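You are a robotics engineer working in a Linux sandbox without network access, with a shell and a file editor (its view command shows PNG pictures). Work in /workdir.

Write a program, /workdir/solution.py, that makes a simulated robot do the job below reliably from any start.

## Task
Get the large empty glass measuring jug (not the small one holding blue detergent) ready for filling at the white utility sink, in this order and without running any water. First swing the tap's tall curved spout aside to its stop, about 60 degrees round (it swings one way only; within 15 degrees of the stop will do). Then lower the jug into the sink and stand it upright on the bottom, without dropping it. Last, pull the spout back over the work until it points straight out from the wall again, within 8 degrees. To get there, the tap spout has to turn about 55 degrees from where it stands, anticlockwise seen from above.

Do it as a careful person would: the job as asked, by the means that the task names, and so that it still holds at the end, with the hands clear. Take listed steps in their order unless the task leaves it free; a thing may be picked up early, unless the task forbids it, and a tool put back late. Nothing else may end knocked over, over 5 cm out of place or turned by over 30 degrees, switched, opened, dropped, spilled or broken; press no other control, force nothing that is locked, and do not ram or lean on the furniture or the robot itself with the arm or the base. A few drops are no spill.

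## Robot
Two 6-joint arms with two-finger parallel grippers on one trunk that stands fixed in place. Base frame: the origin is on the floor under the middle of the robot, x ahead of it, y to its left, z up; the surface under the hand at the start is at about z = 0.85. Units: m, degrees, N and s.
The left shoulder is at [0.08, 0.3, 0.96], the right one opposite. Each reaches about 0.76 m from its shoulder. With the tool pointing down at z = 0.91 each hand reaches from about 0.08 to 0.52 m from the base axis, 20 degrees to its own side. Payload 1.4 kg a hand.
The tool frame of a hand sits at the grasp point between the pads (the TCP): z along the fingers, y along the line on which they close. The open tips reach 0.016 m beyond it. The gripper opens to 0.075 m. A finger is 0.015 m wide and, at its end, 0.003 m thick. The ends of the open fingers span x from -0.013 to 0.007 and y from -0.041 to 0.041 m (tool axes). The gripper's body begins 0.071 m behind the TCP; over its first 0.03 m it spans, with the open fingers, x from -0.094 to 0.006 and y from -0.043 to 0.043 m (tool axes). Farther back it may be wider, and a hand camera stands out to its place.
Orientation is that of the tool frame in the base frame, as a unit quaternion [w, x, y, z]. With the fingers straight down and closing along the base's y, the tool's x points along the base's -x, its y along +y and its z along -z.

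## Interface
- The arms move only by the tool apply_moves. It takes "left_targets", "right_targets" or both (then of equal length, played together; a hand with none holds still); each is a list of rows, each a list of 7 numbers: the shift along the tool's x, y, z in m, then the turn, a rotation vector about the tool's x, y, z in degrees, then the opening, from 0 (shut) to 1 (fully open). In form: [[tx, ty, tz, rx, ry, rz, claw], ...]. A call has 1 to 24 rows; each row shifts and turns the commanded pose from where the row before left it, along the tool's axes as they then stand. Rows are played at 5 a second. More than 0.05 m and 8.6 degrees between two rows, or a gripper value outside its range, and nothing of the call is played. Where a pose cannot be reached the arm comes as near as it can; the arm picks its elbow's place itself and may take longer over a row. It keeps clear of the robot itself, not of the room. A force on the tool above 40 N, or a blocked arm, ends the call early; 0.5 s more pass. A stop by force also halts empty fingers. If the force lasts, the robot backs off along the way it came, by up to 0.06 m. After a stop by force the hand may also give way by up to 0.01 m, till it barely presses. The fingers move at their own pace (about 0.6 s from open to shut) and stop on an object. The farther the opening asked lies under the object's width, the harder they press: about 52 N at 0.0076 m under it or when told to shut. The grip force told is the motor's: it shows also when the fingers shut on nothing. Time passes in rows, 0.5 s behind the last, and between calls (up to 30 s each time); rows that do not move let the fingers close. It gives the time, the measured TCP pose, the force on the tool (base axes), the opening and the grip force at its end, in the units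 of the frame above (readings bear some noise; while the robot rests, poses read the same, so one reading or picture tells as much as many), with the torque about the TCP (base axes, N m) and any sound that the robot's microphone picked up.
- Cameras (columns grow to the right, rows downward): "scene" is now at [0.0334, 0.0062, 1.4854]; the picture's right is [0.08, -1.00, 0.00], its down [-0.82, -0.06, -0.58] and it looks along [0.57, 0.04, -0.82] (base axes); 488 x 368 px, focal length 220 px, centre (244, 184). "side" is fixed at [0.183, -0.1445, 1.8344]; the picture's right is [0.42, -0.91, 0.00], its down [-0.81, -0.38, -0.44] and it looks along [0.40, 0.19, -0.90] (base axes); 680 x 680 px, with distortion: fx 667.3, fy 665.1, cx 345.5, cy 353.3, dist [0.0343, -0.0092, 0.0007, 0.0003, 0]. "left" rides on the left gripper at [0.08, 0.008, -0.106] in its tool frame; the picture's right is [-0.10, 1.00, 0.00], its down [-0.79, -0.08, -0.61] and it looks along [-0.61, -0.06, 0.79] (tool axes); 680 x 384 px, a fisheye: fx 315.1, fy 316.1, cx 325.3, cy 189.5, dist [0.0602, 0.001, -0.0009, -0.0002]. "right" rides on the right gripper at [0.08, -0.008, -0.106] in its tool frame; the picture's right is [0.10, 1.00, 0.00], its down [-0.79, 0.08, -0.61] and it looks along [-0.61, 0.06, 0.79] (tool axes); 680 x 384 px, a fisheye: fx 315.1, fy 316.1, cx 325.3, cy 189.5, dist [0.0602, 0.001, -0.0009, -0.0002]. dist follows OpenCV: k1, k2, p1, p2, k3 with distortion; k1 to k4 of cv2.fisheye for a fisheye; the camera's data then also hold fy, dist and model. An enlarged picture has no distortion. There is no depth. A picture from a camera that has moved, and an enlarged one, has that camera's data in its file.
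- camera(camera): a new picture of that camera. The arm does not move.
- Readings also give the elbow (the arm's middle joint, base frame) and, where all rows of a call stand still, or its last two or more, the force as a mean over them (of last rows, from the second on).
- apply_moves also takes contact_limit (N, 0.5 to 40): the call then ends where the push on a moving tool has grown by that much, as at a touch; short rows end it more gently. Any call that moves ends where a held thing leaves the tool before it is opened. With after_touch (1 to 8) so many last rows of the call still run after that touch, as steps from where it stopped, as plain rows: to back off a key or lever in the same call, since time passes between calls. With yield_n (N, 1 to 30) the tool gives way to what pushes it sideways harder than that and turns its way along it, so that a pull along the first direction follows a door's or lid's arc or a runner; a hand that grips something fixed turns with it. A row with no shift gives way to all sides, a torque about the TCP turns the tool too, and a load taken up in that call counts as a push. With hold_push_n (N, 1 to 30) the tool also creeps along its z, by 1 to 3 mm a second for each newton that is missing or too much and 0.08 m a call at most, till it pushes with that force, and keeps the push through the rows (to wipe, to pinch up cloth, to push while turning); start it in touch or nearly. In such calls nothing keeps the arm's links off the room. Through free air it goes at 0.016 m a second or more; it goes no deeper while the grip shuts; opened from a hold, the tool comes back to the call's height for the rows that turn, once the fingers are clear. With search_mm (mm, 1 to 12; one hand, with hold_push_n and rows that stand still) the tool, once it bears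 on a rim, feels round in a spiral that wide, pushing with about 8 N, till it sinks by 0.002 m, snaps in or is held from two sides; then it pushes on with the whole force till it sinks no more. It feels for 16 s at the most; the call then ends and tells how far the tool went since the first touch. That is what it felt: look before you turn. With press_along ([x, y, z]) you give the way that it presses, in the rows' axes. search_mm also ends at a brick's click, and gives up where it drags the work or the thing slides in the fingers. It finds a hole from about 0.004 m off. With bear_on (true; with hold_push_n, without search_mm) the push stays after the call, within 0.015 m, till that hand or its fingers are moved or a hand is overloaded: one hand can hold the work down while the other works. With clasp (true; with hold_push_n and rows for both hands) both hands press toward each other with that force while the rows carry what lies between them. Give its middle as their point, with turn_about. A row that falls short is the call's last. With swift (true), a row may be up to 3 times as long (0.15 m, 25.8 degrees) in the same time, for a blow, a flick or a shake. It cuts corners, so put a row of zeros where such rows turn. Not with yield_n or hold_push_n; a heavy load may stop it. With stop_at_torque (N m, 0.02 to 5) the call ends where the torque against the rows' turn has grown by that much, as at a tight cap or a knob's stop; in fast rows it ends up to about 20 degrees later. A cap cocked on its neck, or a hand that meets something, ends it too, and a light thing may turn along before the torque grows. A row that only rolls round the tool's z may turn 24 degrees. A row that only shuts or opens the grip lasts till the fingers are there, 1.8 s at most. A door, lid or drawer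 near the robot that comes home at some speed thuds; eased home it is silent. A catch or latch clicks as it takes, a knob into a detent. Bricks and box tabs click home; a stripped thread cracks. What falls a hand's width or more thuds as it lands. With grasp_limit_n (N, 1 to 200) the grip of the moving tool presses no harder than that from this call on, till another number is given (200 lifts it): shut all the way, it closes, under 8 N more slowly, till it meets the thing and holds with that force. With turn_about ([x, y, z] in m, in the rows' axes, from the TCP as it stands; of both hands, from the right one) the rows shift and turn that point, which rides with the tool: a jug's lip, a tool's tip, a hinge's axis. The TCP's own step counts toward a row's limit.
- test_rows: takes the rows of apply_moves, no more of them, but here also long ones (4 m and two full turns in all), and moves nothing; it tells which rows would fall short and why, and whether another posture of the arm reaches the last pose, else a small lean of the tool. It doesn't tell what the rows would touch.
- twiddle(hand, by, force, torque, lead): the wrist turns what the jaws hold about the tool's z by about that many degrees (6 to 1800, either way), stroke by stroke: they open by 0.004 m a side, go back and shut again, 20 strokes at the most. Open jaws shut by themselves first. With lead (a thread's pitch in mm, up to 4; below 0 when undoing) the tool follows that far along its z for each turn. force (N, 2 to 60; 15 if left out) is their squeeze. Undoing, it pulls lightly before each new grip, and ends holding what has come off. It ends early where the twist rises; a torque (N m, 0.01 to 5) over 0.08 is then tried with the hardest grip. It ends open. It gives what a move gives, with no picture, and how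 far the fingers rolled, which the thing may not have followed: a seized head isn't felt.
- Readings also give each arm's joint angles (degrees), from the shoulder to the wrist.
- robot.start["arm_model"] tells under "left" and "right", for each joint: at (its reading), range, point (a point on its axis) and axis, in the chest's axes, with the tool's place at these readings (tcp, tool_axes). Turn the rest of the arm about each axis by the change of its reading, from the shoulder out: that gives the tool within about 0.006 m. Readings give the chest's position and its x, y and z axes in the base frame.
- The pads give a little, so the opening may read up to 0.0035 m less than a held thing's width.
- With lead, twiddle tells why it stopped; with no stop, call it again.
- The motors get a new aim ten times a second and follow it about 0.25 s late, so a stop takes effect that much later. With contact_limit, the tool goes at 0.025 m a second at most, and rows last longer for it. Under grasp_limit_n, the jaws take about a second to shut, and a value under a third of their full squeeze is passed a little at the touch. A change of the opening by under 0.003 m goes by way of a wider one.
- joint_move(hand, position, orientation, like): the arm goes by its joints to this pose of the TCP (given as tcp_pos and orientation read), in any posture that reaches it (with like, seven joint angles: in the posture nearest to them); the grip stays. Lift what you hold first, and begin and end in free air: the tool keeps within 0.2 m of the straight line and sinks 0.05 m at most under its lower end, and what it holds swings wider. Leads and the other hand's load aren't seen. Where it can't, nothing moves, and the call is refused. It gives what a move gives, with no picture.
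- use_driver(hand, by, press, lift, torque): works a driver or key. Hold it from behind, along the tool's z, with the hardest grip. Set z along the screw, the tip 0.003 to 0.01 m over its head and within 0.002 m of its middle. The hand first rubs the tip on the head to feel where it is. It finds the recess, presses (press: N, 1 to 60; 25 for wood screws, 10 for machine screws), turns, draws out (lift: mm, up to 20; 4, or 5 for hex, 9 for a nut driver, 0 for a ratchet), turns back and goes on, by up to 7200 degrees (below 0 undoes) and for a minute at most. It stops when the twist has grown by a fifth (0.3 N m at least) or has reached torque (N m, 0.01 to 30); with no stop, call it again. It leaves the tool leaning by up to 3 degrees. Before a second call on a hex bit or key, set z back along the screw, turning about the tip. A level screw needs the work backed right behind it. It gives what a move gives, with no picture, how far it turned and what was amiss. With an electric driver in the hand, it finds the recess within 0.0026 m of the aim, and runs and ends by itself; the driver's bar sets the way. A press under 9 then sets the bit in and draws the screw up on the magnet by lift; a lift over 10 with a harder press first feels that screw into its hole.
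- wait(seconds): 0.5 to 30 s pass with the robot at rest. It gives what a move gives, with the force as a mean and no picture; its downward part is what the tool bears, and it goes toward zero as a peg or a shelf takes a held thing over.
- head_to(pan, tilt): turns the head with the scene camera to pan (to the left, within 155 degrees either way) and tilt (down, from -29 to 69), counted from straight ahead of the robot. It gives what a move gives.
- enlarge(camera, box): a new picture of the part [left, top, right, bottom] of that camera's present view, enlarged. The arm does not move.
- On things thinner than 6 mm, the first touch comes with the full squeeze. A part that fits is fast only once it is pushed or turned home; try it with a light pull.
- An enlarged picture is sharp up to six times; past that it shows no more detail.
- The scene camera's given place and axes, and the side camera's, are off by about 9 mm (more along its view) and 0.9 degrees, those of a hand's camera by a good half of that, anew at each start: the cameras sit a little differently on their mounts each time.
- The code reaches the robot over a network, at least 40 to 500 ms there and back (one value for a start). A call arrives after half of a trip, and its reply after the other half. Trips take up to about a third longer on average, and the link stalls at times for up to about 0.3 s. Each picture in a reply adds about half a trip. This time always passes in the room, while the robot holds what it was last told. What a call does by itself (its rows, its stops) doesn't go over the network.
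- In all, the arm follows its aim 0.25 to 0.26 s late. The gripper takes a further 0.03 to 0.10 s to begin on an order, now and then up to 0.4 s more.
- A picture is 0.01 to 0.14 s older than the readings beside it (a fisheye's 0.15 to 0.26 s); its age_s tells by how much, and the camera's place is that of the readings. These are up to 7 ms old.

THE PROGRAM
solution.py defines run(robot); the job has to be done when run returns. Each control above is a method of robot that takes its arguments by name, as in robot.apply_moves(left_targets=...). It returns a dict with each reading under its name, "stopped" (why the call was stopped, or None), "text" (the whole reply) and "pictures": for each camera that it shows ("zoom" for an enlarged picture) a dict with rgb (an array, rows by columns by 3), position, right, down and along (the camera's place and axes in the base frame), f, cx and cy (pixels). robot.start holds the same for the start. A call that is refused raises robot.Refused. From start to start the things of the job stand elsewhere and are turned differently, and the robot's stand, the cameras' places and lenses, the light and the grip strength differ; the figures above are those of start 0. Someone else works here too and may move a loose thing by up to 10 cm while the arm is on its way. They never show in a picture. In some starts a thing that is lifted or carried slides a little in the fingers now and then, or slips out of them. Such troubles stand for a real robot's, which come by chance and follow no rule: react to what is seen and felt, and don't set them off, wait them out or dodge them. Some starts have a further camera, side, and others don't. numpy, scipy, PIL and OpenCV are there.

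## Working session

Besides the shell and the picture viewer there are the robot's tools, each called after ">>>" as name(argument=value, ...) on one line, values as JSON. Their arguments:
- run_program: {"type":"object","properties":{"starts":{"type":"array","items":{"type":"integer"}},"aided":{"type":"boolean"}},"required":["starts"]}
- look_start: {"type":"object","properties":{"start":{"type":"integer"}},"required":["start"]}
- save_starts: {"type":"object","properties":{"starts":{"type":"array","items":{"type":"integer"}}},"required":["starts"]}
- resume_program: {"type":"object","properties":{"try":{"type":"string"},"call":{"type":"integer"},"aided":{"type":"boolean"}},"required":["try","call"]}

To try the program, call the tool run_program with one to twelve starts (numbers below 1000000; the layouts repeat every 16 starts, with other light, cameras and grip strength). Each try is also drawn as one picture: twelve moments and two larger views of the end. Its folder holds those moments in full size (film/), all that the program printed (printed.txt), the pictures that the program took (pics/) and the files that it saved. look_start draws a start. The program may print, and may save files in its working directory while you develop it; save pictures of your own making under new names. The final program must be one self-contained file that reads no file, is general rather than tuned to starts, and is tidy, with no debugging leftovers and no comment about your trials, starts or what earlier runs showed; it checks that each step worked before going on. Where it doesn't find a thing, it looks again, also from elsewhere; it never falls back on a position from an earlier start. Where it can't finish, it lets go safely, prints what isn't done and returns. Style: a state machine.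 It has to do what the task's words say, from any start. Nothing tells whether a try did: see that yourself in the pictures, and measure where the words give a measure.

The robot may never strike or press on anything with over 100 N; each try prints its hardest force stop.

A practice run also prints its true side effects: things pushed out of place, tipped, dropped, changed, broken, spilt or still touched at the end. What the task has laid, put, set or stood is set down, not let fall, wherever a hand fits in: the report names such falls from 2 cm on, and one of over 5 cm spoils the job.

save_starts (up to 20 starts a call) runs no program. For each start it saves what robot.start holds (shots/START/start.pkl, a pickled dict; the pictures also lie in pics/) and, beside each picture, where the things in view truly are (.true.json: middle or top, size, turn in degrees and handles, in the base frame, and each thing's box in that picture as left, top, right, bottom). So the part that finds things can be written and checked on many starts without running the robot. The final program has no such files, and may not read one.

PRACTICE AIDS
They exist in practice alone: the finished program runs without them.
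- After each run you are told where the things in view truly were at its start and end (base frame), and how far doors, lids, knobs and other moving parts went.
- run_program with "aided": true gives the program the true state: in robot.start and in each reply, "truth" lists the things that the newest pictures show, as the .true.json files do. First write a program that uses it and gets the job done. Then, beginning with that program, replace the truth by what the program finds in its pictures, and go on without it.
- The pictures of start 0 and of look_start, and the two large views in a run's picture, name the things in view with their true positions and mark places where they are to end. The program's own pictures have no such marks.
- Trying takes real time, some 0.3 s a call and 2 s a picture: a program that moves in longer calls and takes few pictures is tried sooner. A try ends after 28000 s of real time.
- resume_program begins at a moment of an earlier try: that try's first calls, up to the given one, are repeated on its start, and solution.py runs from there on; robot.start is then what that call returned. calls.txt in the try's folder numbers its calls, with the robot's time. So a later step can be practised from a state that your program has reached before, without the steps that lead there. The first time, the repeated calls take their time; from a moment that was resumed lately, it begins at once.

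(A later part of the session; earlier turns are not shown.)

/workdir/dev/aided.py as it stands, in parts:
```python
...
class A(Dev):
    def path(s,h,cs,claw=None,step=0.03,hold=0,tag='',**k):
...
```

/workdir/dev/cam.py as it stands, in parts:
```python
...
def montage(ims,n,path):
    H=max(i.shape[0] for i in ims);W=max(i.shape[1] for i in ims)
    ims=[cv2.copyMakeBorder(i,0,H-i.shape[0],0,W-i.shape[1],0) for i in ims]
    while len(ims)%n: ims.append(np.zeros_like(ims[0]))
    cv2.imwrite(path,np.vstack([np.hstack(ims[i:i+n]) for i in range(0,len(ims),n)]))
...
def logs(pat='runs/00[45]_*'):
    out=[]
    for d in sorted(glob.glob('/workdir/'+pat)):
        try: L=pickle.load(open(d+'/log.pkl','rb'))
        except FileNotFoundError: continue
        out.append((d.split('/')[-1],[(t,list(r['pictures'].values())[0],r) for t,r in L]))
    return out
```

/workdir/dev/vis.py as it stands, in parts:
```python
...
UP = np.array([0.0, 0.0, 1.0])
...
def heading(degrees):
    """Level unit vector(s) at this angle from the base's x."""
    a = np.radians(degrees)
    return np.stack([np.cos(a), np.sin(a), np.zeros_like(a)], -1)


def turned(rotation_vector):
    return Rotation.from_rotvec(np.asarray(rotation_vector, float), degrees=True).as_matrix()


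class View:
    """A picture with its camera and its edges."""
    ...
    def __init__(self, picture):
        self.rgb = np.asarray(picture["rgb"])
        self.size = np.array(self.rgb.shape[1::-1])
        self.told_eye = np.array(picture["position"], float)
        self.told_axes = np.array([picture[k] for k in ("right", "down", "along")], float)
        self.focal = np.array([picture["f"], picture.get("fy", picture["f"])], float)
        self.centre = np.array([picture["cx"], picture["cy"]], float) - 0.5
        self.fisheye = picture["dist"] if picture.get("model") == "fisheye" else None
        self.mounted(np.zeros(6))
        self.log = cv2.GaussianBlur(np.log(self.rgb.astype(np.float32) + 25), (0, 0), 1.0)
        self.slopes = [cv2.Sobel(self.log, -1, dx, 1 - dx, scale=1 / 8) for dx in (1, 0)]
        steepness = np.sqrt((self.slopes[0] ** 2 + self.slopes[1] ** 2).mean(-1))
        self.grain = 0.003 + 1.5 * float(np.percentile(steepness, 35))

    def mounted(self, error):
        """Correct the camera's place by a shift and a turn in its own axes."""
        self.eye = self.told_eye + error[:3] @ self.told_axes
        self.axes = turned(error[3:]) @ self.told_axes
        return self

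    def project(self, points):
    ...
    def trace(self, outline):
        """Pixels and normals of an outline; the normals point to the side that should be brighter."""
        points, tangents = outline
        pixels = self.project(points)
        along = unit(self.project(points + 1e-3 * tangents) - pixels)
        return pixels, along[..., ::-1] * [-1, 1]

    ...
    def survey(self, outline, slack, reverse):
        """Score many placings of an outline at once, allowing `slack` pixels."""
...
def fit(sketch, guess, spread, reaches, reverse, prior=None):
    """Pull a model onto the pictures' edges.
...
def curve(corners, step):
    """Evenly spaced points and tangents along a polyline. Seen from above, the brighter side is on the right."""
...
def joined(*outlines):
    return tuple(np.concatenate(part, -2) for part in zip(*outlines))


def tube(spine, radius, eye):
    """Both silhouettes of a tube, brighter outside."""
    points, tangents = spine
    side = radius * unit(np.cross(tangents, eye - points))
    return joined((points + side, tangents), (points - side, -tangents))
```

View /workdir/m.png

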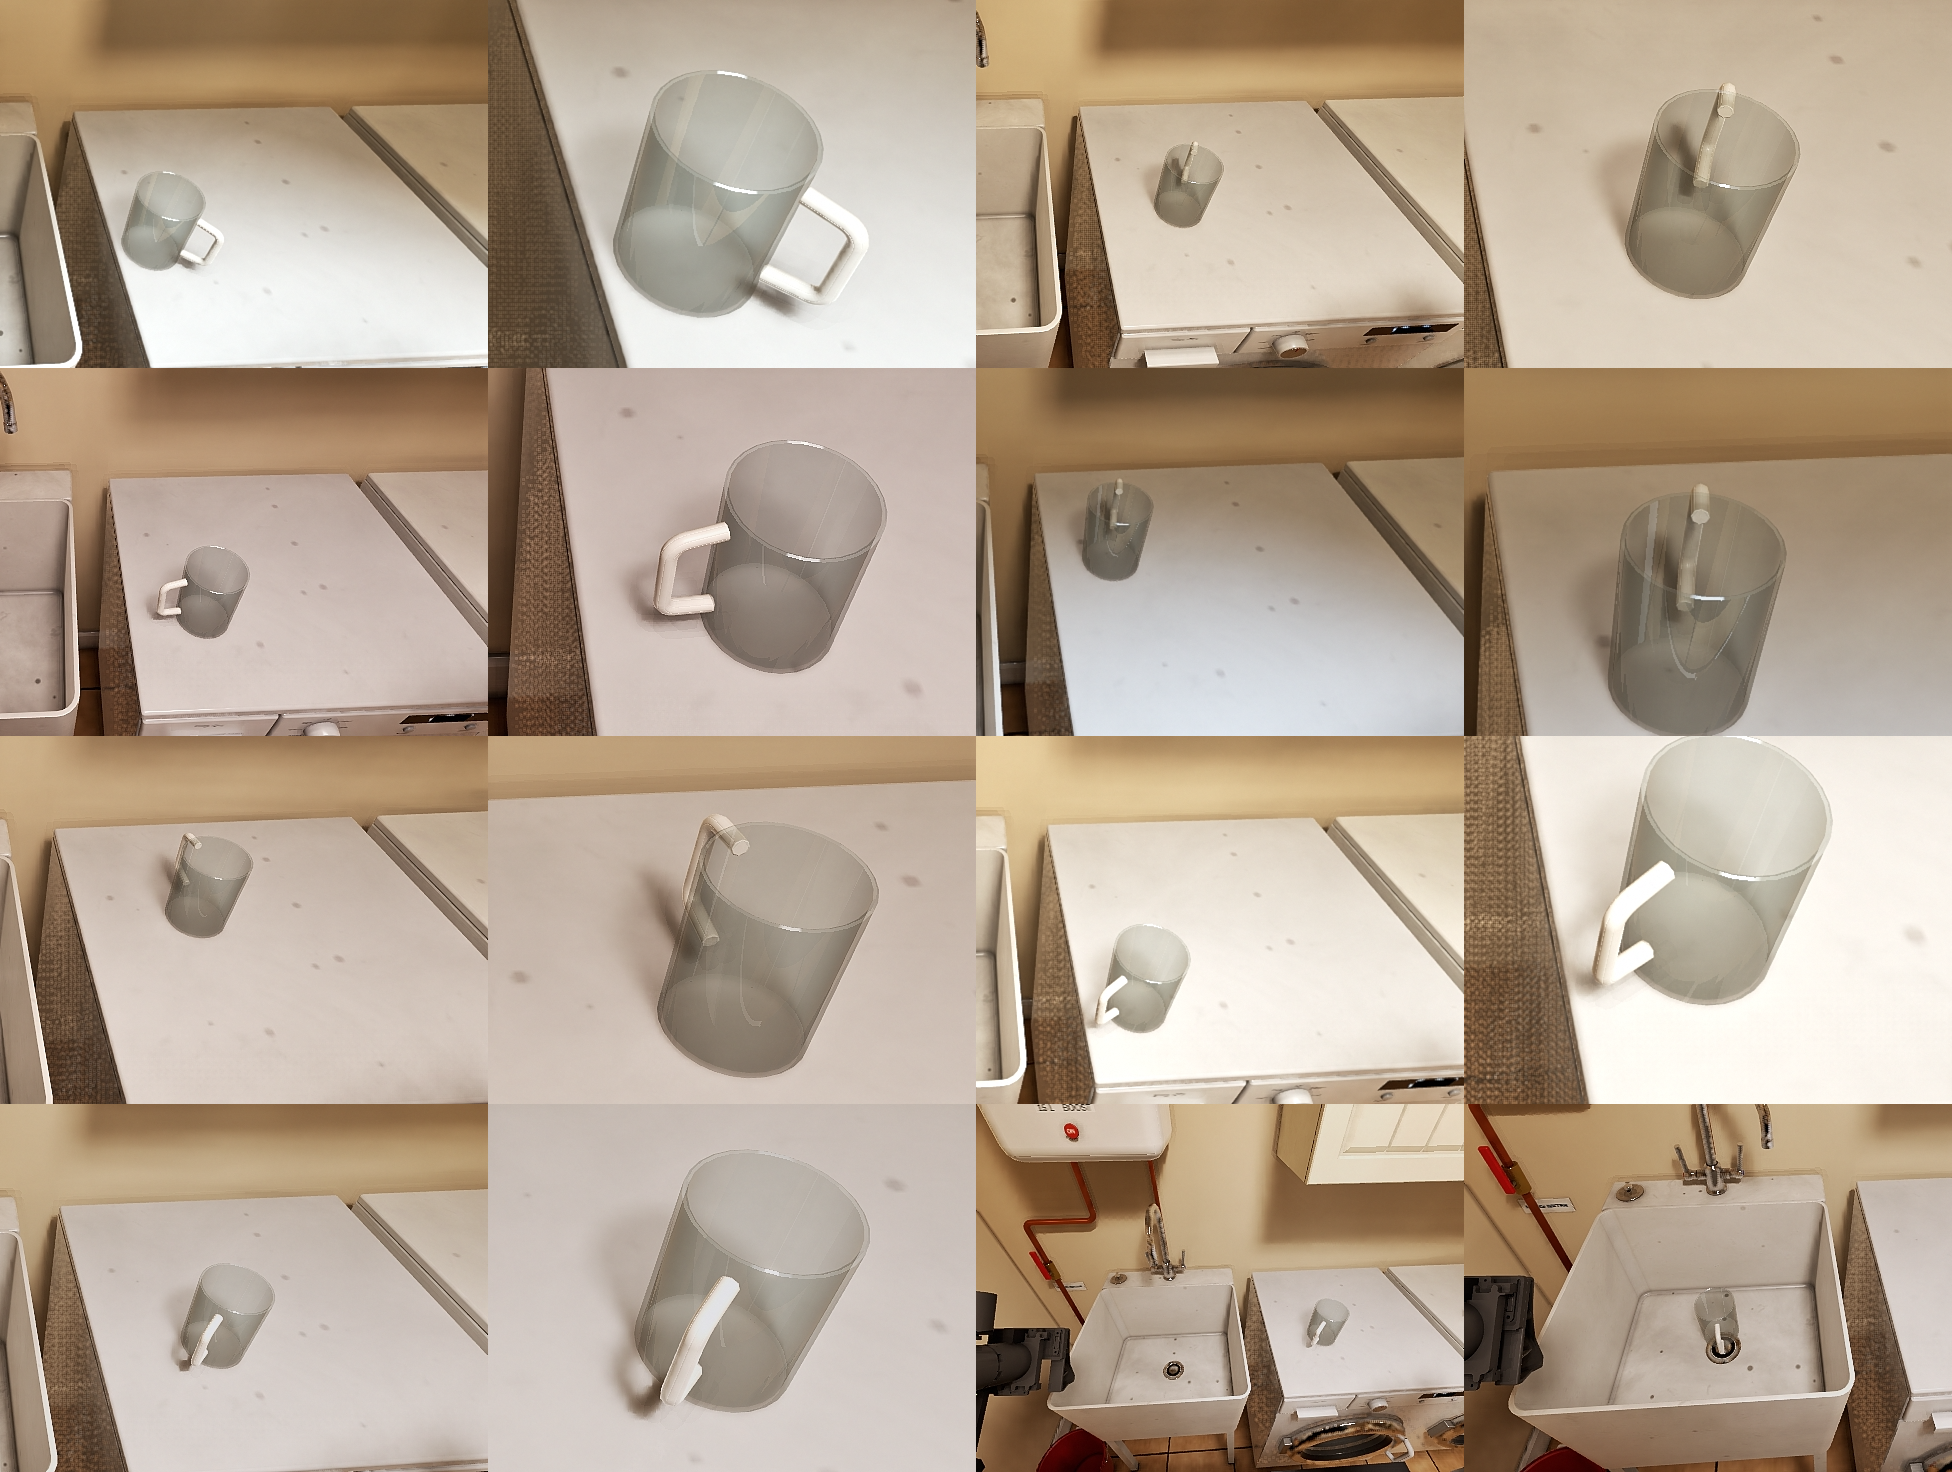

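```bash
cd /workdir && cat > dev/models.py <<'E'


# ---------------------------------------------------------------- shapes

WORKTOP_Z, RIM_Z, BASIN_Z = 0.85, 0.86, 0.553
SINK_HALF = np.array([0.2447, 0.28])
SPOUT_PIVOT, SPOUT_REACH, SPOUT_RADIUS, SPOUT_BEND_Z = 0.3018, 0.19, 0.0112, 1.1137
WORKTOP_FRONT, WORKTOP_BACK, WORKTOP_LEFT = -0.2417, 0.327, -0.370
JUG_RADIUS, JUG_HEIGHT = 0.05, 0.13
HANDLE = np.array([[0.052, 0.112], [0.078, 0.109], [0.086, 0.100], [0.086, 0.047], [0.078, 0.039], [0.052, 0.034]])
MOUNT_SPREAD = [0.004, 0.004, 0.007, 0.5, 0.5, 0.5]


def rounded_box(half, radius, z):
    signs = [(1, 1), (-1, 1), (-1, -1), (1, -1)]
    arcs = [np.r_[(half - radius) * sign, z] + radius * heading(90 * i + np.linspace(0, 90, 6))
            for i, sign in enumerate(signs)]
    return np.vstack(arcs + [arcs[0][:1]])


SINK_OUTLINE = joined(
    curve(rounded_box(SINK_HALF - 0.0084, 0.0273, RIM_Z), 70),
    curve(rounded_box(SINK_HALF, 0.0357, RIM_Z)[18:4:-1], 60),
    curve([[0.26, 0.277, RIM_Z], [0.3513, 0.277, RIM_Z], [0.3513, -0.277, RIM_Z], [0.26, -0.277, RIM_Z]], 30),
    curve([0.0304, 0, BASIN_Z] + 0.0453 * heading(np.linspace(0, 360, 40)), 24))
WORKTOP_OUTLINE = curve([[WORKTOP_FRONT, -0.8, WORKTOP_Z], [WORKTOP_FRONT, WORKTOP_LEFT, WORKTOP_Z],
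                         [WORKTOP_BACK, WORKTOP_LEFT, WORKTOP_Z], [WORKTOP_BACK, -0.8, WORKTOP_Z]], 60)


class Sink:
    """The sink's frame: origin under the basin's middle, x toward the wall."""

    def __init__(self, x, y, yaw):
        self.pose = np.array([x, y, yaw], float)
        self.origin, self.yaw, self.axes = np.array([x, y, 0.0]), yaw, turned(yaw * UP).T

    def at(self, local):
        return self.origin + np.asarray(local, float) @ self.axes

    def local(self, point):
        return (point - self.origin) @ self.axes.T

    def place(self, outline):
        return self.at(outline[0]), outline[1] @ self.axes

    def outlet(self, swing, z):
        return self.at([SPOUT_PIVOT, 0, z] + SPOUT_REACH * heading(180.0 + swing))

    def spout(self, swing, eye):
        """Outline of the spout, swung this many degrees from straight out."""
        out, bend = heading(180.0 + swing), np.radians(np.linspace(0, 180, 25))[:, None]
        arc = SPOUT_REACH / 2 * (out * (1 - np.cos(bend)) + UP * np.sin(bend)) + UP * SPOUT_BEND_Z
        spine = np.vstack([UP * 0.96, arc, out * SPOUT_REACH + UP * 1.063]) + [SPOUT_PIVOT, 0, 0]
        return tube(self.place(curve(spine, 50)), SPOUT_RADIUS, eye)


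def jug_outline(foot, eye, count=16):
    """Outline of an upright jug (or of many): rim, then sides, then the foot's near edge."""
    foot = np.asarray(foot, float)[..., None, :]
    sight = eye - foot
    facing = np.degrees(np.arctan2(sight[..., 1], sight[..., 0]))
    half = np.degrees(np.arccos(np.minimum(JUG_RADIUS / np.linalg.norm(sight[..., :2], axis=-1), 1)))
    span = np.linspace(-0.92, 0.92, count)

    def arc(angles, z, way):
        return foot + JUG_RADIUS * heading(angles) + z * UP, way * heading(angles + 90)

    def side(way):
        heights = np.linspace(0.06, 0.94, 3 * count // 4)[:, None] * JUG_HEIGHT * UP
        points = foot + JUG_RADIUS * heading(facing + way * half) + heights
        return points, np.broadcast_to(way * UP, points.shape)

    return joined(arc(facing + 180 + span * (180 - half), JUG_HEIGHT, 1), arc(facing + span * half, JUG_HEIGHT, -1),
                  side(1), side(-1), arc(facing + span * half, 0, 1))


def grid(*axes):
    return np.stack(np.meshgrid(*axes, indexing="ij"), -1).reshape(-1, len(axes))


# ---------------------------------------------------------------- finding things

def rough_sink(view):
    """The sink's likeliest pose anywhere in front of the robot."""
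    places = grid(np.arange(0.4, 0.75, 0.01), np.arange(-0.35, 0.55, 0.01), [0.0])
    outline, best = joined(SINK_OUTLINE, WORKTOP_OUTLINE), (0, None)
    for yaw in range(-15, 16, 3):
        points, tangents = Sink(0, 0, yaw).place(outline)
        scores = view.survey((points + places[:, None], tangents), 2, 0.2)
        best = max(best, (scores.max(), (*places[scores.argmax(), :2], yaw)), key=lambda entry: entry[0])
    return Sink(*best[1])


def rough_swing(view, sink):
    swings = np.arange(-8.0, 69.0)
    outlines = [sink.spout(swing, view.eye) for swing in swings]
    return swings[view.survey(tuple(map(np.array, zip(*outlines))), 2, 0.4).argmax()]


def fit_sink(views, tap_view, rough):
    """Fit the sink's pose and the head camera's mounting together. Returns both and how well they agree."""
    def sketch(x, with_spout):
        sink = Sink(*x[:3])
        traced = [(v.mounted(x[3:9]), *v.trace(sink.place(joined(SINK_OUTLINE, WORKTOP_OUTLINE)))) for v in views]
        if with_spout:
            traced.append((tap_view.mounted(x[3:9]), *tap_view.trace(sink.spout(x[9], tap_view.eye))))
        return traced

    spread = [0.1, 0.1, 5] + MOUNT_SPREAD + [10]
    prior = np.r_[rough.pose, np.zeros(7)]
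    x, _ = fit(lambda x: sketch(x, False), prior, spread, (8, 6, 4, 3, 2), 0.4)
    x[9] = prior[9] = rough_swing(tap_view.mounted(x[3:9]), Sink(*x[:3]))
    x, shares = fit(lambda x: sketch(x, True), x, spread, (4, 3, 2, 2), 0.4, prior)
    return Sink(*x[:3]), x[3:9], min(shares)


def fit_swing(view, sink):
    """The spout's angle from straight out, and the share of its outline that is seen."""
    x, shares = fit(lambda x: [(view, *view.trace(sink.spout(x[0], view.eye)))],
                    [rough_swing(view, sink)], [10], (4, 3, 2), 0.4)
    return x[0], shares[0]


def likely_jugs(view, feet, slack, count):
    """The best few of these places for the jug's foot, well apart."""
    scores = view.survey(jug_outline(feet, view.eye), slack, 0.3)
    picked = []
    for _ in range(count):
        picked.append(feet[scores.argmax()])
        scores[np.linalg.norm(feet - picked[-1], axis=1) < 0.02] = 0
    return picked


def fit_jug(view, foot, spread, reaches):
    """The jug's foot near this guess, and the share of its outline that is seen."""
    x, shares = fit(lambda x: [(view, *view.trace(jug_outline(x, view.eye, 32)))], foot, spread, reaches, 0.4)
    return x, shares[0]
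E
cat > dev/t2.py <<'E'
import sys,time; sys.path.insert(0,'/workdir/dev')
exec(open('/workdir/dev/vis.py').read()+open('/workdir/dev/models.py').read())
import cam
np.set_printoptions(precision=4,suppress=True,linewidth=170)
def axis(j):
    return np.array(j['centre'])-0.022*heading(float(j['yaw']))-UP*0.065
if __name__=='__main__':
  for n,L in cam.logs():
    g=lambda tag:[(p,r) for t,p,r in L if t==tag]
    ys=L[0][2]['T']['tap spout']['pivot'][1]; t0=time.time()
    rs=rough_sink(View(g('head')[0][0])); t1=time.time()
    s,m,sh=fit_sink([View(g('sink')[0][0]),View(g('dryer')[0][0])],View(g('spout')[0][0]),rs)
    print(n,rs.pose-[.5712,ys,0],s.pose-[.5712,ys,0],m,round(sh,2),round(t1-t0,2),round(time.time()-t1,2))
    print('   swing',[(np.round(fit_swing(View(p).mounted(m),s),2).tolist(),r['T']['tap spout']['now']) for p,r in g('spout')])
    for (p,r),(p2,r2) in zip(g('dryer'),g('jug')):
        v=View(p).mounted(m); t0=time.time(); feet=s.at(grid(np.arange(-.24,.33,.006),np.arange(-1.0,-.37,.006),[WORKTOP_Z]))
        c=[fit_jug(v,f,[.02,.02,.002],(4,3,2)) for f in likely_jugs(v,feet,2,3)]; f=max(c,key=lambda e:e[1])[0]
        f2,s2=fit_jug(View(p2).mounted(m),f,[.02,.02,.002],(6,4,3,2)); T=axis(r['T']['measuring jug'])
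        print('   jug',T,np.round([e[1] for e in c],2),f-T,f2-T,round(s2,2),round(time.time()-t0,2))
    p,r=g('jug')[-1]; v=View(p).mounted(m); T=axis(r['T']['measuring jug']); feet=s.at(grid(np.arange(-.1,.17,.004),np.arange(-.15,.15,.004),[BASIN_Z]))
    c=[fit_jug(v,f,[.02,.02,.002],(4,3,2)) for f in likely_jugs(v,feet,2,3)]; f=max(c,key=lambda e:e[1])[0]; print('   in sink',np.round([e[1] for e in c],2),f-T,r['T']['measuring jug']['tilt'])
E
python dev/t2.py
```

```text
004_start13 [-0.0212  0.      0.    ] [-0.0068 -0.0088 -0.5264] [-0.     -0.0009 -0.0025 -0.7328 -0.4633  0.529 ] 0.66 3.26 0.24
   swing [([7.54, 0.66], 0.0), ([49.24, 0.73], 49.4), ([7.6, 0.66], 1.3)]
   jug [ 0.5218 -0.3077  0.85  ] [0.5  0.37 0.2 ] [-0.0007 -0.0123 -0.0007] [-0.0013 -0.0133 -0.0019] 0.45 0.36
   jug [ 0.3996 -0.3134  0.85  ] [0.45 0.37 0.16] [-0.0084 -0.0084 -0.0008] [-0.0079 -0.0085 -0.0009] 0.48 0.41
   in sink [0.42 0.25 0.39] [-0.007  -0.01    0.0026] 0
005_start1 [0.0088 0.01   0.    ] [-0.0035  0.0004 -0.2093] [ 0.      0.0027  0.0075  0.5995 -0.2884  0.3177] 0.61 3.29 0.27
   swing [([15.59, 0.61], 0.0), ([53.01, 0.73], 53.5), ([15.59, 0.6], 0.8)]
   jug [ 0.5557 -0.3064  0.85  ] [0.6  0.4  0.52] [-0.0014  0.0009 -0.001 ] [-0.0014  0.0004 -0.0007] 0.51 0.44
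   jug [ 0.402  -0.2152  0.85  ] [0.63 0.34 0.3 ] [ 0.003  -0.0017 -0.0007] [ 0.0026 -0.0018 -0.0015] 0.44 0.38
   jug [ 0.4303 -0.3195  0.85  ] [0.54 0.38 0.23] [-0.0018  0.0015 -0.0008] [-0.0027  0.0009 -0.0005] 0.53 0.36
   in sink [0.49 0.39 0.29] [-0.0037 -0.0001  0.0028] 0
005_start2 [-0.0112 -0.01    0.    ] [-0.0036 -0.0125 -0.8042] [-0.     -0.0003 -0.0009 -0.1993 -0.0141  0.0327] 0.51 3.29 0.25
   swing [([18.59, 0.51], 0.0), ([59.69, 0.72], 59.9), ([18.59, 0.52], 3.4)]
   jug [ 0.4938 -0.2307  0.85  ] [0.52 0.38 0.23] [-0.0081 -0.0097 -0.0007] [-0.0078 -0.0117 -0.0016] 0.49 0.36
   jug [ 0.3825 -0.1989  0.85  ] [0.46 0.26 0.38] [-0.0088 -0.0122 -0.0003] [-0.0072 -0.0104 -0.0017] 0.53 0.36
   jug [ 0.398 -0.167  0.85 ] [0.49 0.31 0.4 ] [-0.0023 -0.0108 -0.0006] [-0.0025 -0.0123 -0.0012] 0.38 0.36
   in sink [0.5  0.34 0.23] [-0.0031 -0.014   0.0028] 0
005_start3 [-0.0312  0.01    0.    ] [-0.0077  0.0044  0.8946] [-0.     -0.0059 -0.0164 -1.3201 -0.2144  0.2307] 0.48 3.18 0.24
   swing [([18.44, 0.48], 0.0), ([57.0, 0.68], 57.4), ([56.99, 0.66], 57.4)]
   jug [ 0.6526 -0.2051  0.85  ] [0.5  0.4  0.29] [ 0.0002  0.0071 -0.001 ] [ 0.0025  0.0065 -0.002 ] 0.5 0.39
   jug [ 0.7152 -0.2918  0.85  ] [0.43 0.36 0.21] [ 0.0006  0.0075 -0.0007] [ 0.0036  0.0075 -0.0018] 0.42 0.35
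   jug [ 0.4105 -0.1616  0.85  ] [0.45 0.39 0.3 ] [ 0.0075  0.0015 -0.0005] [ 0.0082 -0.001  -0.0007] 0.31 0.34
   in sink [0.17 0.24 0.19] [-0.0683  0.1536  0.003 ] 0
005_start4 [-0.0112 -0.01    0.    ] [-0.0115 -0.0004  0.1822] [ 0.     -0.0011 -0.003  -0.1752  0.235  -0.2683] 0.7 3.25 0.29
   swing [([9.38, 0.62], 0.0), ([53.01, 0.83], 53.4), ([5.39, 0.7], 3.4)]
   jug [ 0.6471 -0.3893  0.85  ] [0.51 0.37 0.25] [-0.0051 -0.0004 -0.001 ] [-0.0056 -0.0009 -0.0008] 0.51 0.45
   jug [ 0.5073 -0.4305  0.85  ] [0.54 0.38 0.25] [-0.0064 -0.0012 -0.0006] [-0.0062 -0.0017 -0.0006] 0.54 0.37
   jug [ 0.4011 -0.2663  0.85  ] [0.46 0.4  0.31] [-0.0074 -0.0017 -0.0004] [-0.0072 -0.0018 -0.0004] 0.57 0.39
   in sink [0.49 0.29 0.37] [-0.011  -0.0002  0.0026] 0
005_start5 [0.0188 0.01   0.    ] [0.0098 0.0064 0.0347] [ 0.      0.0009  0.0025  0.5259 -0.2924  0.3177] 0.58 3.2 0.25
   swing [([15.52, 0.58], 0.0), ([58.11, 0.71], 58.5), ([15.54, 0.54], 5.3)]
   jug [ 0.4403 -0.2302  0.85  ] [0.47 0.38 0.26] [ 0.0161  0.008  -0.0004] [ 0.0165  0.0079 -0.0008] 0.4 0.38
   jug [ 0.3982 -0.2216  0.85  ] [0.46 0.39 0.27] [ 0.0158  0.0081 -0.0005] [ 0.0167  0.0078 -0.0008] 0.4 0.34
   in sink [0.47 0.3  0.36] [0.0104 0.0068 0.0026] 0
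005_start8 [-0.0112  0.      0.    ] [-0.0061  0.0044  0.4462] [ 0.     -0.0028 -0.0078 -0.619   0.0653 -0.0813] 0.7 3.21 0.26
   swing [([11.63, 0.7], 0.0), ([49.51, 0.8], 49.8), ([11.65, 0.66], 1.7)]
   jug [ 0.5266 -0.3806  0.85  ] [0.59 0.48 0.29] [ 0.0024  0.0037 -0.0011] [ 0.0024  0.0035 -0.0008] 0.55 0.41
   jug [ 0.3989 -0.2693  0.85  ] [0.6  0.28 0.41] [ 0.0047 -0.0007 -0.0011] [ 0.0047 -0.0015 -0.0022] 0.38 0.36
   in sink [0.54 0.34 0.29] [-0.0065  0.0049  0.0026] 0
```

```bash
cd /workdir && cat > dev/v2.py <<'E'
exec(open('/workdir/dev/t2.py').read().split("if __name__")[0])
ims=[]
for n,L in cam.logs():
    g=lambda tag:[(p,r) for t,p,r in L if t==tag]
    ys=L[0][2]['T']['tap spout']['pivot'][1]
    s,m,sh=fit_sink([View(g('sink')[0][0]),View(g('dryer')[0][0])],View(g('spout')[1][0]),Sink(.57,ys,0))
    for p,r in [g('spout')[0],g('spout')[2]]:
        v=View(p).mounted(m); im=cv2.resize(v.rgb[:,:,::-1],None,fx=2,fy=2,interpolation=cv2.INTER_CUBIC)
        px,nn=v.trace(s.spout(r['T']['tap spout']['now'],v.eye)); c=px.mean(0)*2
        if p is not g('spout')[0][0]:
          for q in px: cv2.circle(im,tuple(int(x) for x in q*2+1),1,(255,0,0),-1)
        ims.append(im[60:620,int(c[0])-130:int(c[0])+130])
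cam.montage(ims,7,'m.png')
E
python dev/v2.py
```

```text
(no output)
```

View /workdir/m.png

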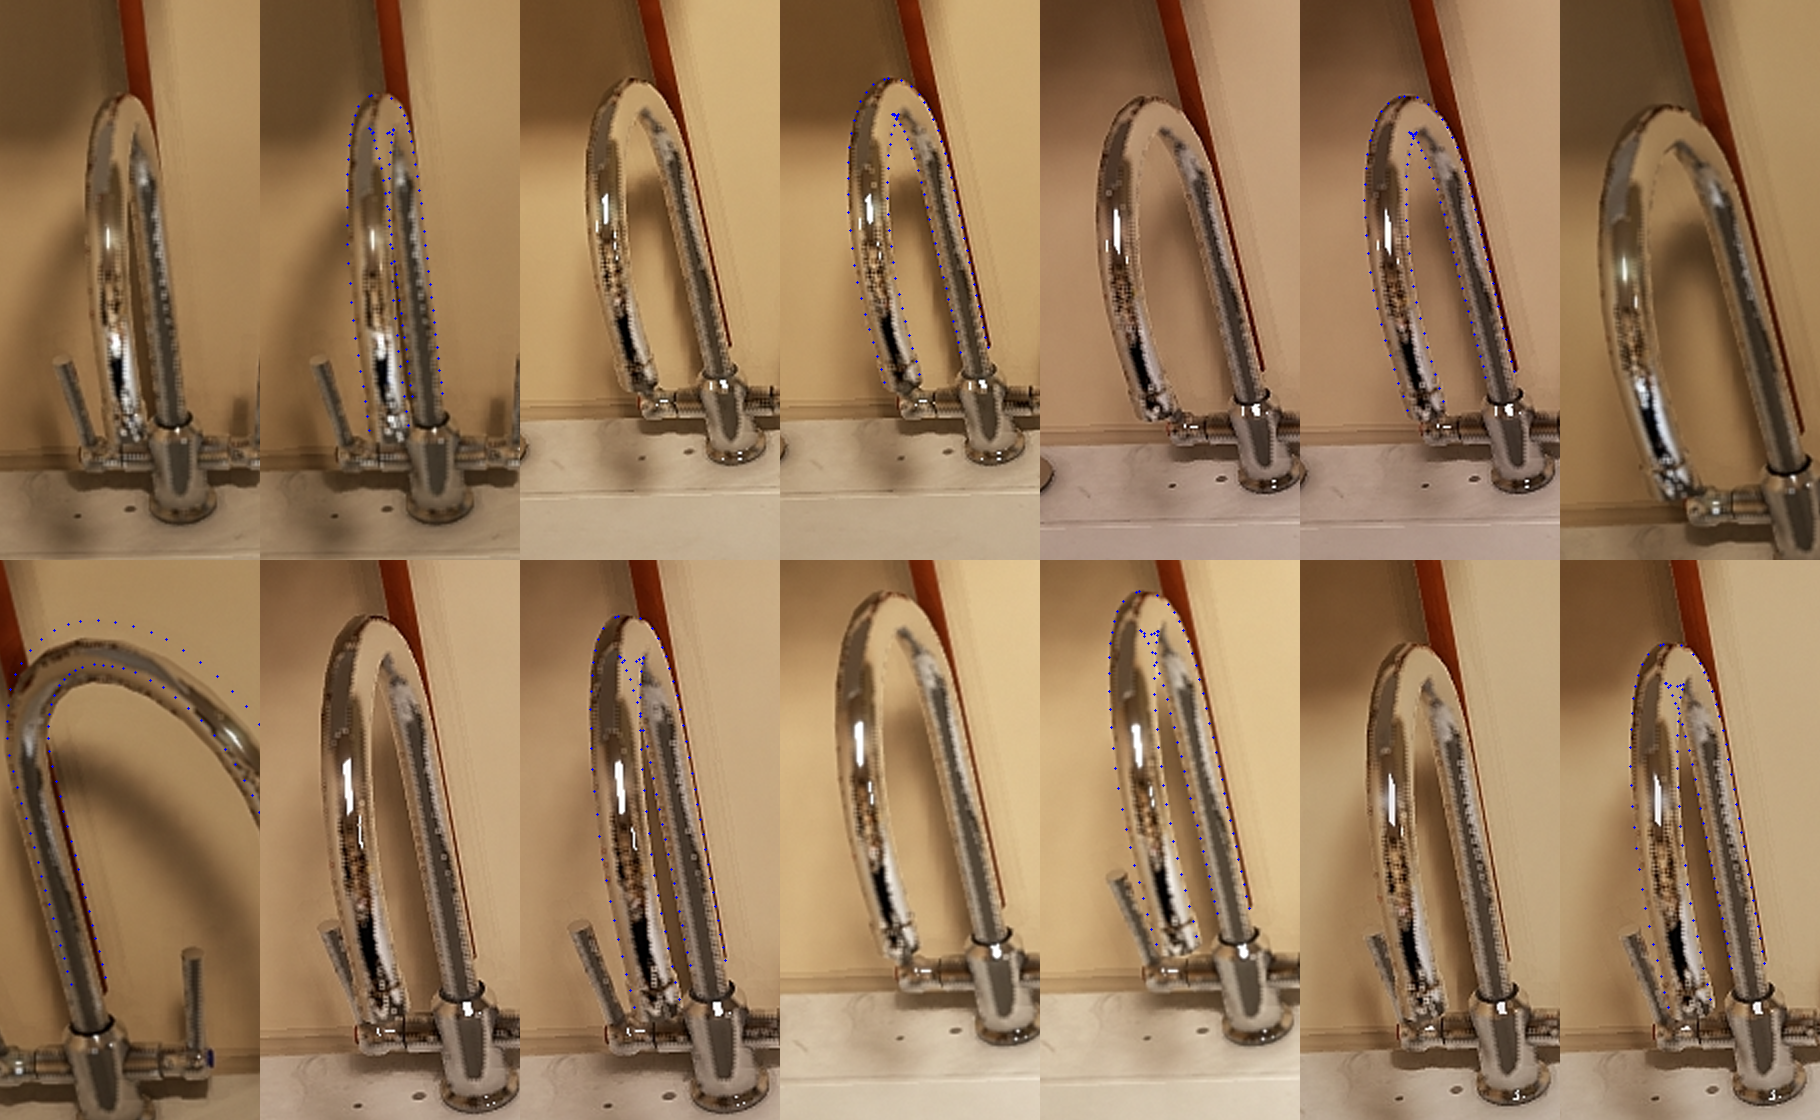

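```bash
cd /workdir && python - <<'E'
s=open('dev/models.py').read()
a=s.index('    def spout(self, swing, eye):'); b=s.index('def jug_outline')
s=s[:a]+'''    def spout(self, swing):
        """Centre line of the spout, swung this many degrees from straight out."""
        out, bend = heading(180.0 + swing), np.radians(np.linspace(0, 180, 25))[:, None]
        arc = SPOUT_REACH / 2 * (out * (1 - np.cos(bend)) + UP * np.sin(bend)) + UP * SPOUT_BEND_Z
        spine = np.vstack([UP * 0.96, arc, out * SPOUT_REACH + UP * 1.063]) + [SPOUT_PIVOT, 0, 0]
        return self.place(curve(spine, 80))


'''+s[b:]
a=s.index('def rough_swing'); b=s.index('def fit_sink')
s=s[:a]+'''def rough_swing(view, sink, dbg=False):
    """The angle at which the spout's silhouette covers most of what sparkles against the plain wall."""
    busy = cv2.GaussianBlur(view.steepness ** 2 / (view.steepness ** 2 + (2.5 * view.grain) ** 2), (0, 0), 1.0)
    swings, scores = np.arange(-8.0, 69.0, 0.5), []
    for swing in swings:
        spine, cover = sink.spout(swing)[0], np.zeros(busy.shape, np.uint8)
        radii = view.focal[0] * SPOUT_RADIUS / ((spine - view.eye) @ view.axes[2])
        for pixel, radius in zip(np.rint(16 * view.project(spine)).astype(int), np.rint(16 * radii).astype(int)):
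            cv2.circle(cover, tuple(map(int, pixel)), int(radius), 1, -1, shift=4)
        scores.append((busy[cover > 0] - 0.3).sum())
    if dbg: return swings, np.array(scores)
    return swings[np.argmax(scores)]


'''+s[b:]
s=s.replace("sink.spout(x[9], tap_view.eye)","tube(sink.spout(x[9]), SPOUT_RADIUS, tap_view.eye)").replace("sink.spout(x[0], view.eye)","tube(sink.spout(x[0]), SPOUT_RADIUS, view.eye)")
open('dev/models.py','w').write(s)
s=open('dev/vis.py').read()
s=s.replace("        steepness = np","        self.steepness = np").replace("percentile(steepness","percentile(self.steepness")
open('dev/vis.py','w').write(s)
E
cat > dev/t3.py <<'E'
exec(open('/workdir/dev/t2.py').read().split("if __name__")[0])
import pickle
M={}
for n,L in cam.logs():
    g=lambda tag:[(p,r) for t,p,r in L if t==tag]
    ys=L[0][2]['T']['tap spout']['pivot'][1]
    rs=rough_sink(View(g('head')[0][0]))
    s,m,sh=fit_sink([View(g('sink')[0][0]),View(g('dryer')[0][0])],View(g('spout')[0][0]),rs); M[n]=(s.pose,m)
    print(n,s.pose-[.5712,ys,0],m,round(sh,2),'outlet err',s.outlet(0,1.09)-Sink(.5712,ys,0).outlet(0,1.09))
    for p,r in g('spout'):
        v=View(p).mounted(m); sw,sc=rough_swing(v,s,True); b=sw[sc.argmax()]; o=np.where(abs(sw-b)>6,sc,-1e9)
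        print('   ',r['T']['tap spout']['now'],b,np.round(fit_swing(v,s),2),'score',round(sc.max()),'other',sw[o.argmax()],round(o.max()),'min',round(sc.min()),round(v.grain,4))
pickle.dump(M,open('/workdir/dev/M.pkl','wb'))
E
python dev/t3.py
```

```text
004_start13 [-0.0065 -0.0084 -0.5352] [-0.     -0.0007 -0.0021 -0.7476 -0.4452  0.5089] 0.59 outlet err [-0.0065 -0.0095  0.    ]
    0.0 0.5 [0.   0.59] score 3420 other -6.0 2624 min 253 0.0062
    49.4 49.5 [49.3   0.75] score 3781 other 2.5 2835 min 1057 0.0063
    1.3 1.0 [1.26 0.58] score 3346 other -5.5 2453 min 239 0.0062
005_start1 [-0.0023  0.0019 -0.2359] [-0.      0.0034  0.0095  0.5292 -0.2091  0.2366] 0.57 outlet err [-0.0023  0.0015  0.    ]
    0.0 -0.5 [-0.02  0.57] score 2909 other 10.0 2228 min 355 0.0058
    53.5 53.0 [53.23  0.71] score 3205 other 59.5 2263 min 1054 0.006
    0.8 0.5 [0.81 0.57] score 2920 other 10.0 2241 min 361 0.0058
005_start2 [-0.0033 -0.0129 -0.807 ] [-0.     -0.0001 -0.0002 -0.2208 -0.031   0.0495] 0.56 outlet err [-0.0033 -0.0144  0.    ]
    0.0 -0.5 [-0.    0.56] score 3165 other 14.0 2211 min 414 0.0058
    59.9 59.5 [59.55  0.71] score 3360 other 66.0 2424 min 587 0.0061
    3.4 3.0 [3.42 0.57] score 3160 other 14.0 2218 min 427 0.0058
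005_start3 [-0.0091  0.0043  0.9326] [-0.     -0.0068 -0.019  -1.2365 -0.2241  0.2409] 0.56 outlet err [-0.0092  0.0061  0.    ]
    0.0 -0.5 [0.17 0.56] score 4455 other 14.0 3114 min 428 0.0059
    57.4 57.0 [57.17  0.74] score 4759 other 50.5 3219 min 973 0.0061
    57.4 57.0 [57.16  0.74] score 4758 other 50.5 3228 min 960 0.006
005_start4 [-0.0116 -0.0007  0.1472] [ 0.     -0.001  -0.0027 -0.1619  0.2193 -0.2483] 0.65 outlet err [-0.0116 -0.0004  0.    ]
    0.0 -0.5 [-0.39  0.65] score 4720 other 6.0 3942 min 338 0.0054
    53.4 53.0 [52.83  0.85] score 5172 other 6.5 3659 min 1518 0.0057
    3.4 3.0 [3.06 0.65] score 4666 other 9.5 3144 min 341 0.0053
005_start5 [0.0102 0.0071 0.0249] [-0.      0.0012  0.0033  0.5076 -0.2575  0.2862] 0.53 outlet err [0.0102 0.0072 0.    ]
    0.0 -0.5 [-0.01  0.53] score 3962 other 10.5 2970 min 452 0.0053
    58.5 58.5 [58.2  0.7] score 4304 other 65.0 3066 min 993 0.0056
    5.3 6.0 [5.36 0.5 ] score 3949 other 12.5 2794 min 453 0.0053
005_start8 [-0.0056  0.0048  0.43  ] [ 0.     -0.0026 -0.0071 -0.6387  0.0868 -0.1036] 0.61 outlet err [-0.0056  0.0056 -0.    ]
    0.0 0.0 [-0.24  0.61] score 4102 other 6.5 3531 min 362 0.0052
    49.8 49.5 [49.54  0.78] score 4544 other 6.5 3515 min 1271 0.0054
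    1.7 2.0 [1.6  0.59] score 4131 other 8.5 3072 min 373 0.0052
```

```bash
cd /workdir && cat > dev/v3.py <<'E'
exec(open('/workdir/dev/t2.py').read().split("if __name__")[0])
ims=[]
n,L=cam.logs()[0]
for t,p,r in L:
    if t in('prespout','atspout','x'):
        v=View(p); im=v.rgb[:,:,::-1].copy(); s=Sink(.5712,r['T']['tap spout']['pivot'][1],0)
        for q in v.project(s.spout(r['T']['tap spout']['now'])[0]): cv2.circle(im,tuple(int(x) for x in q),1,(255,0,0),-1)
        ims.append(im)
for n,L in cam.logs()[1:]:
    t,p,r=[e for e in L if e[0]=='swung'][0]
    v=View(p); im=v.rgb[:,:,::-1].copy(); s=Sink(.5712,r['T']['tap spout']['pivot'][1],0)
    for q in v.project(s.spout(r['T']['tap spout']['now'])[0]): cv2.circle(im,tuple(int(x) for x in q),1,(255,0,0),-1)
    ims.append(im)
cam.montage(ims[:9],3,'m.png')
E
python dev/v3.py
```

```text
(no output)
```

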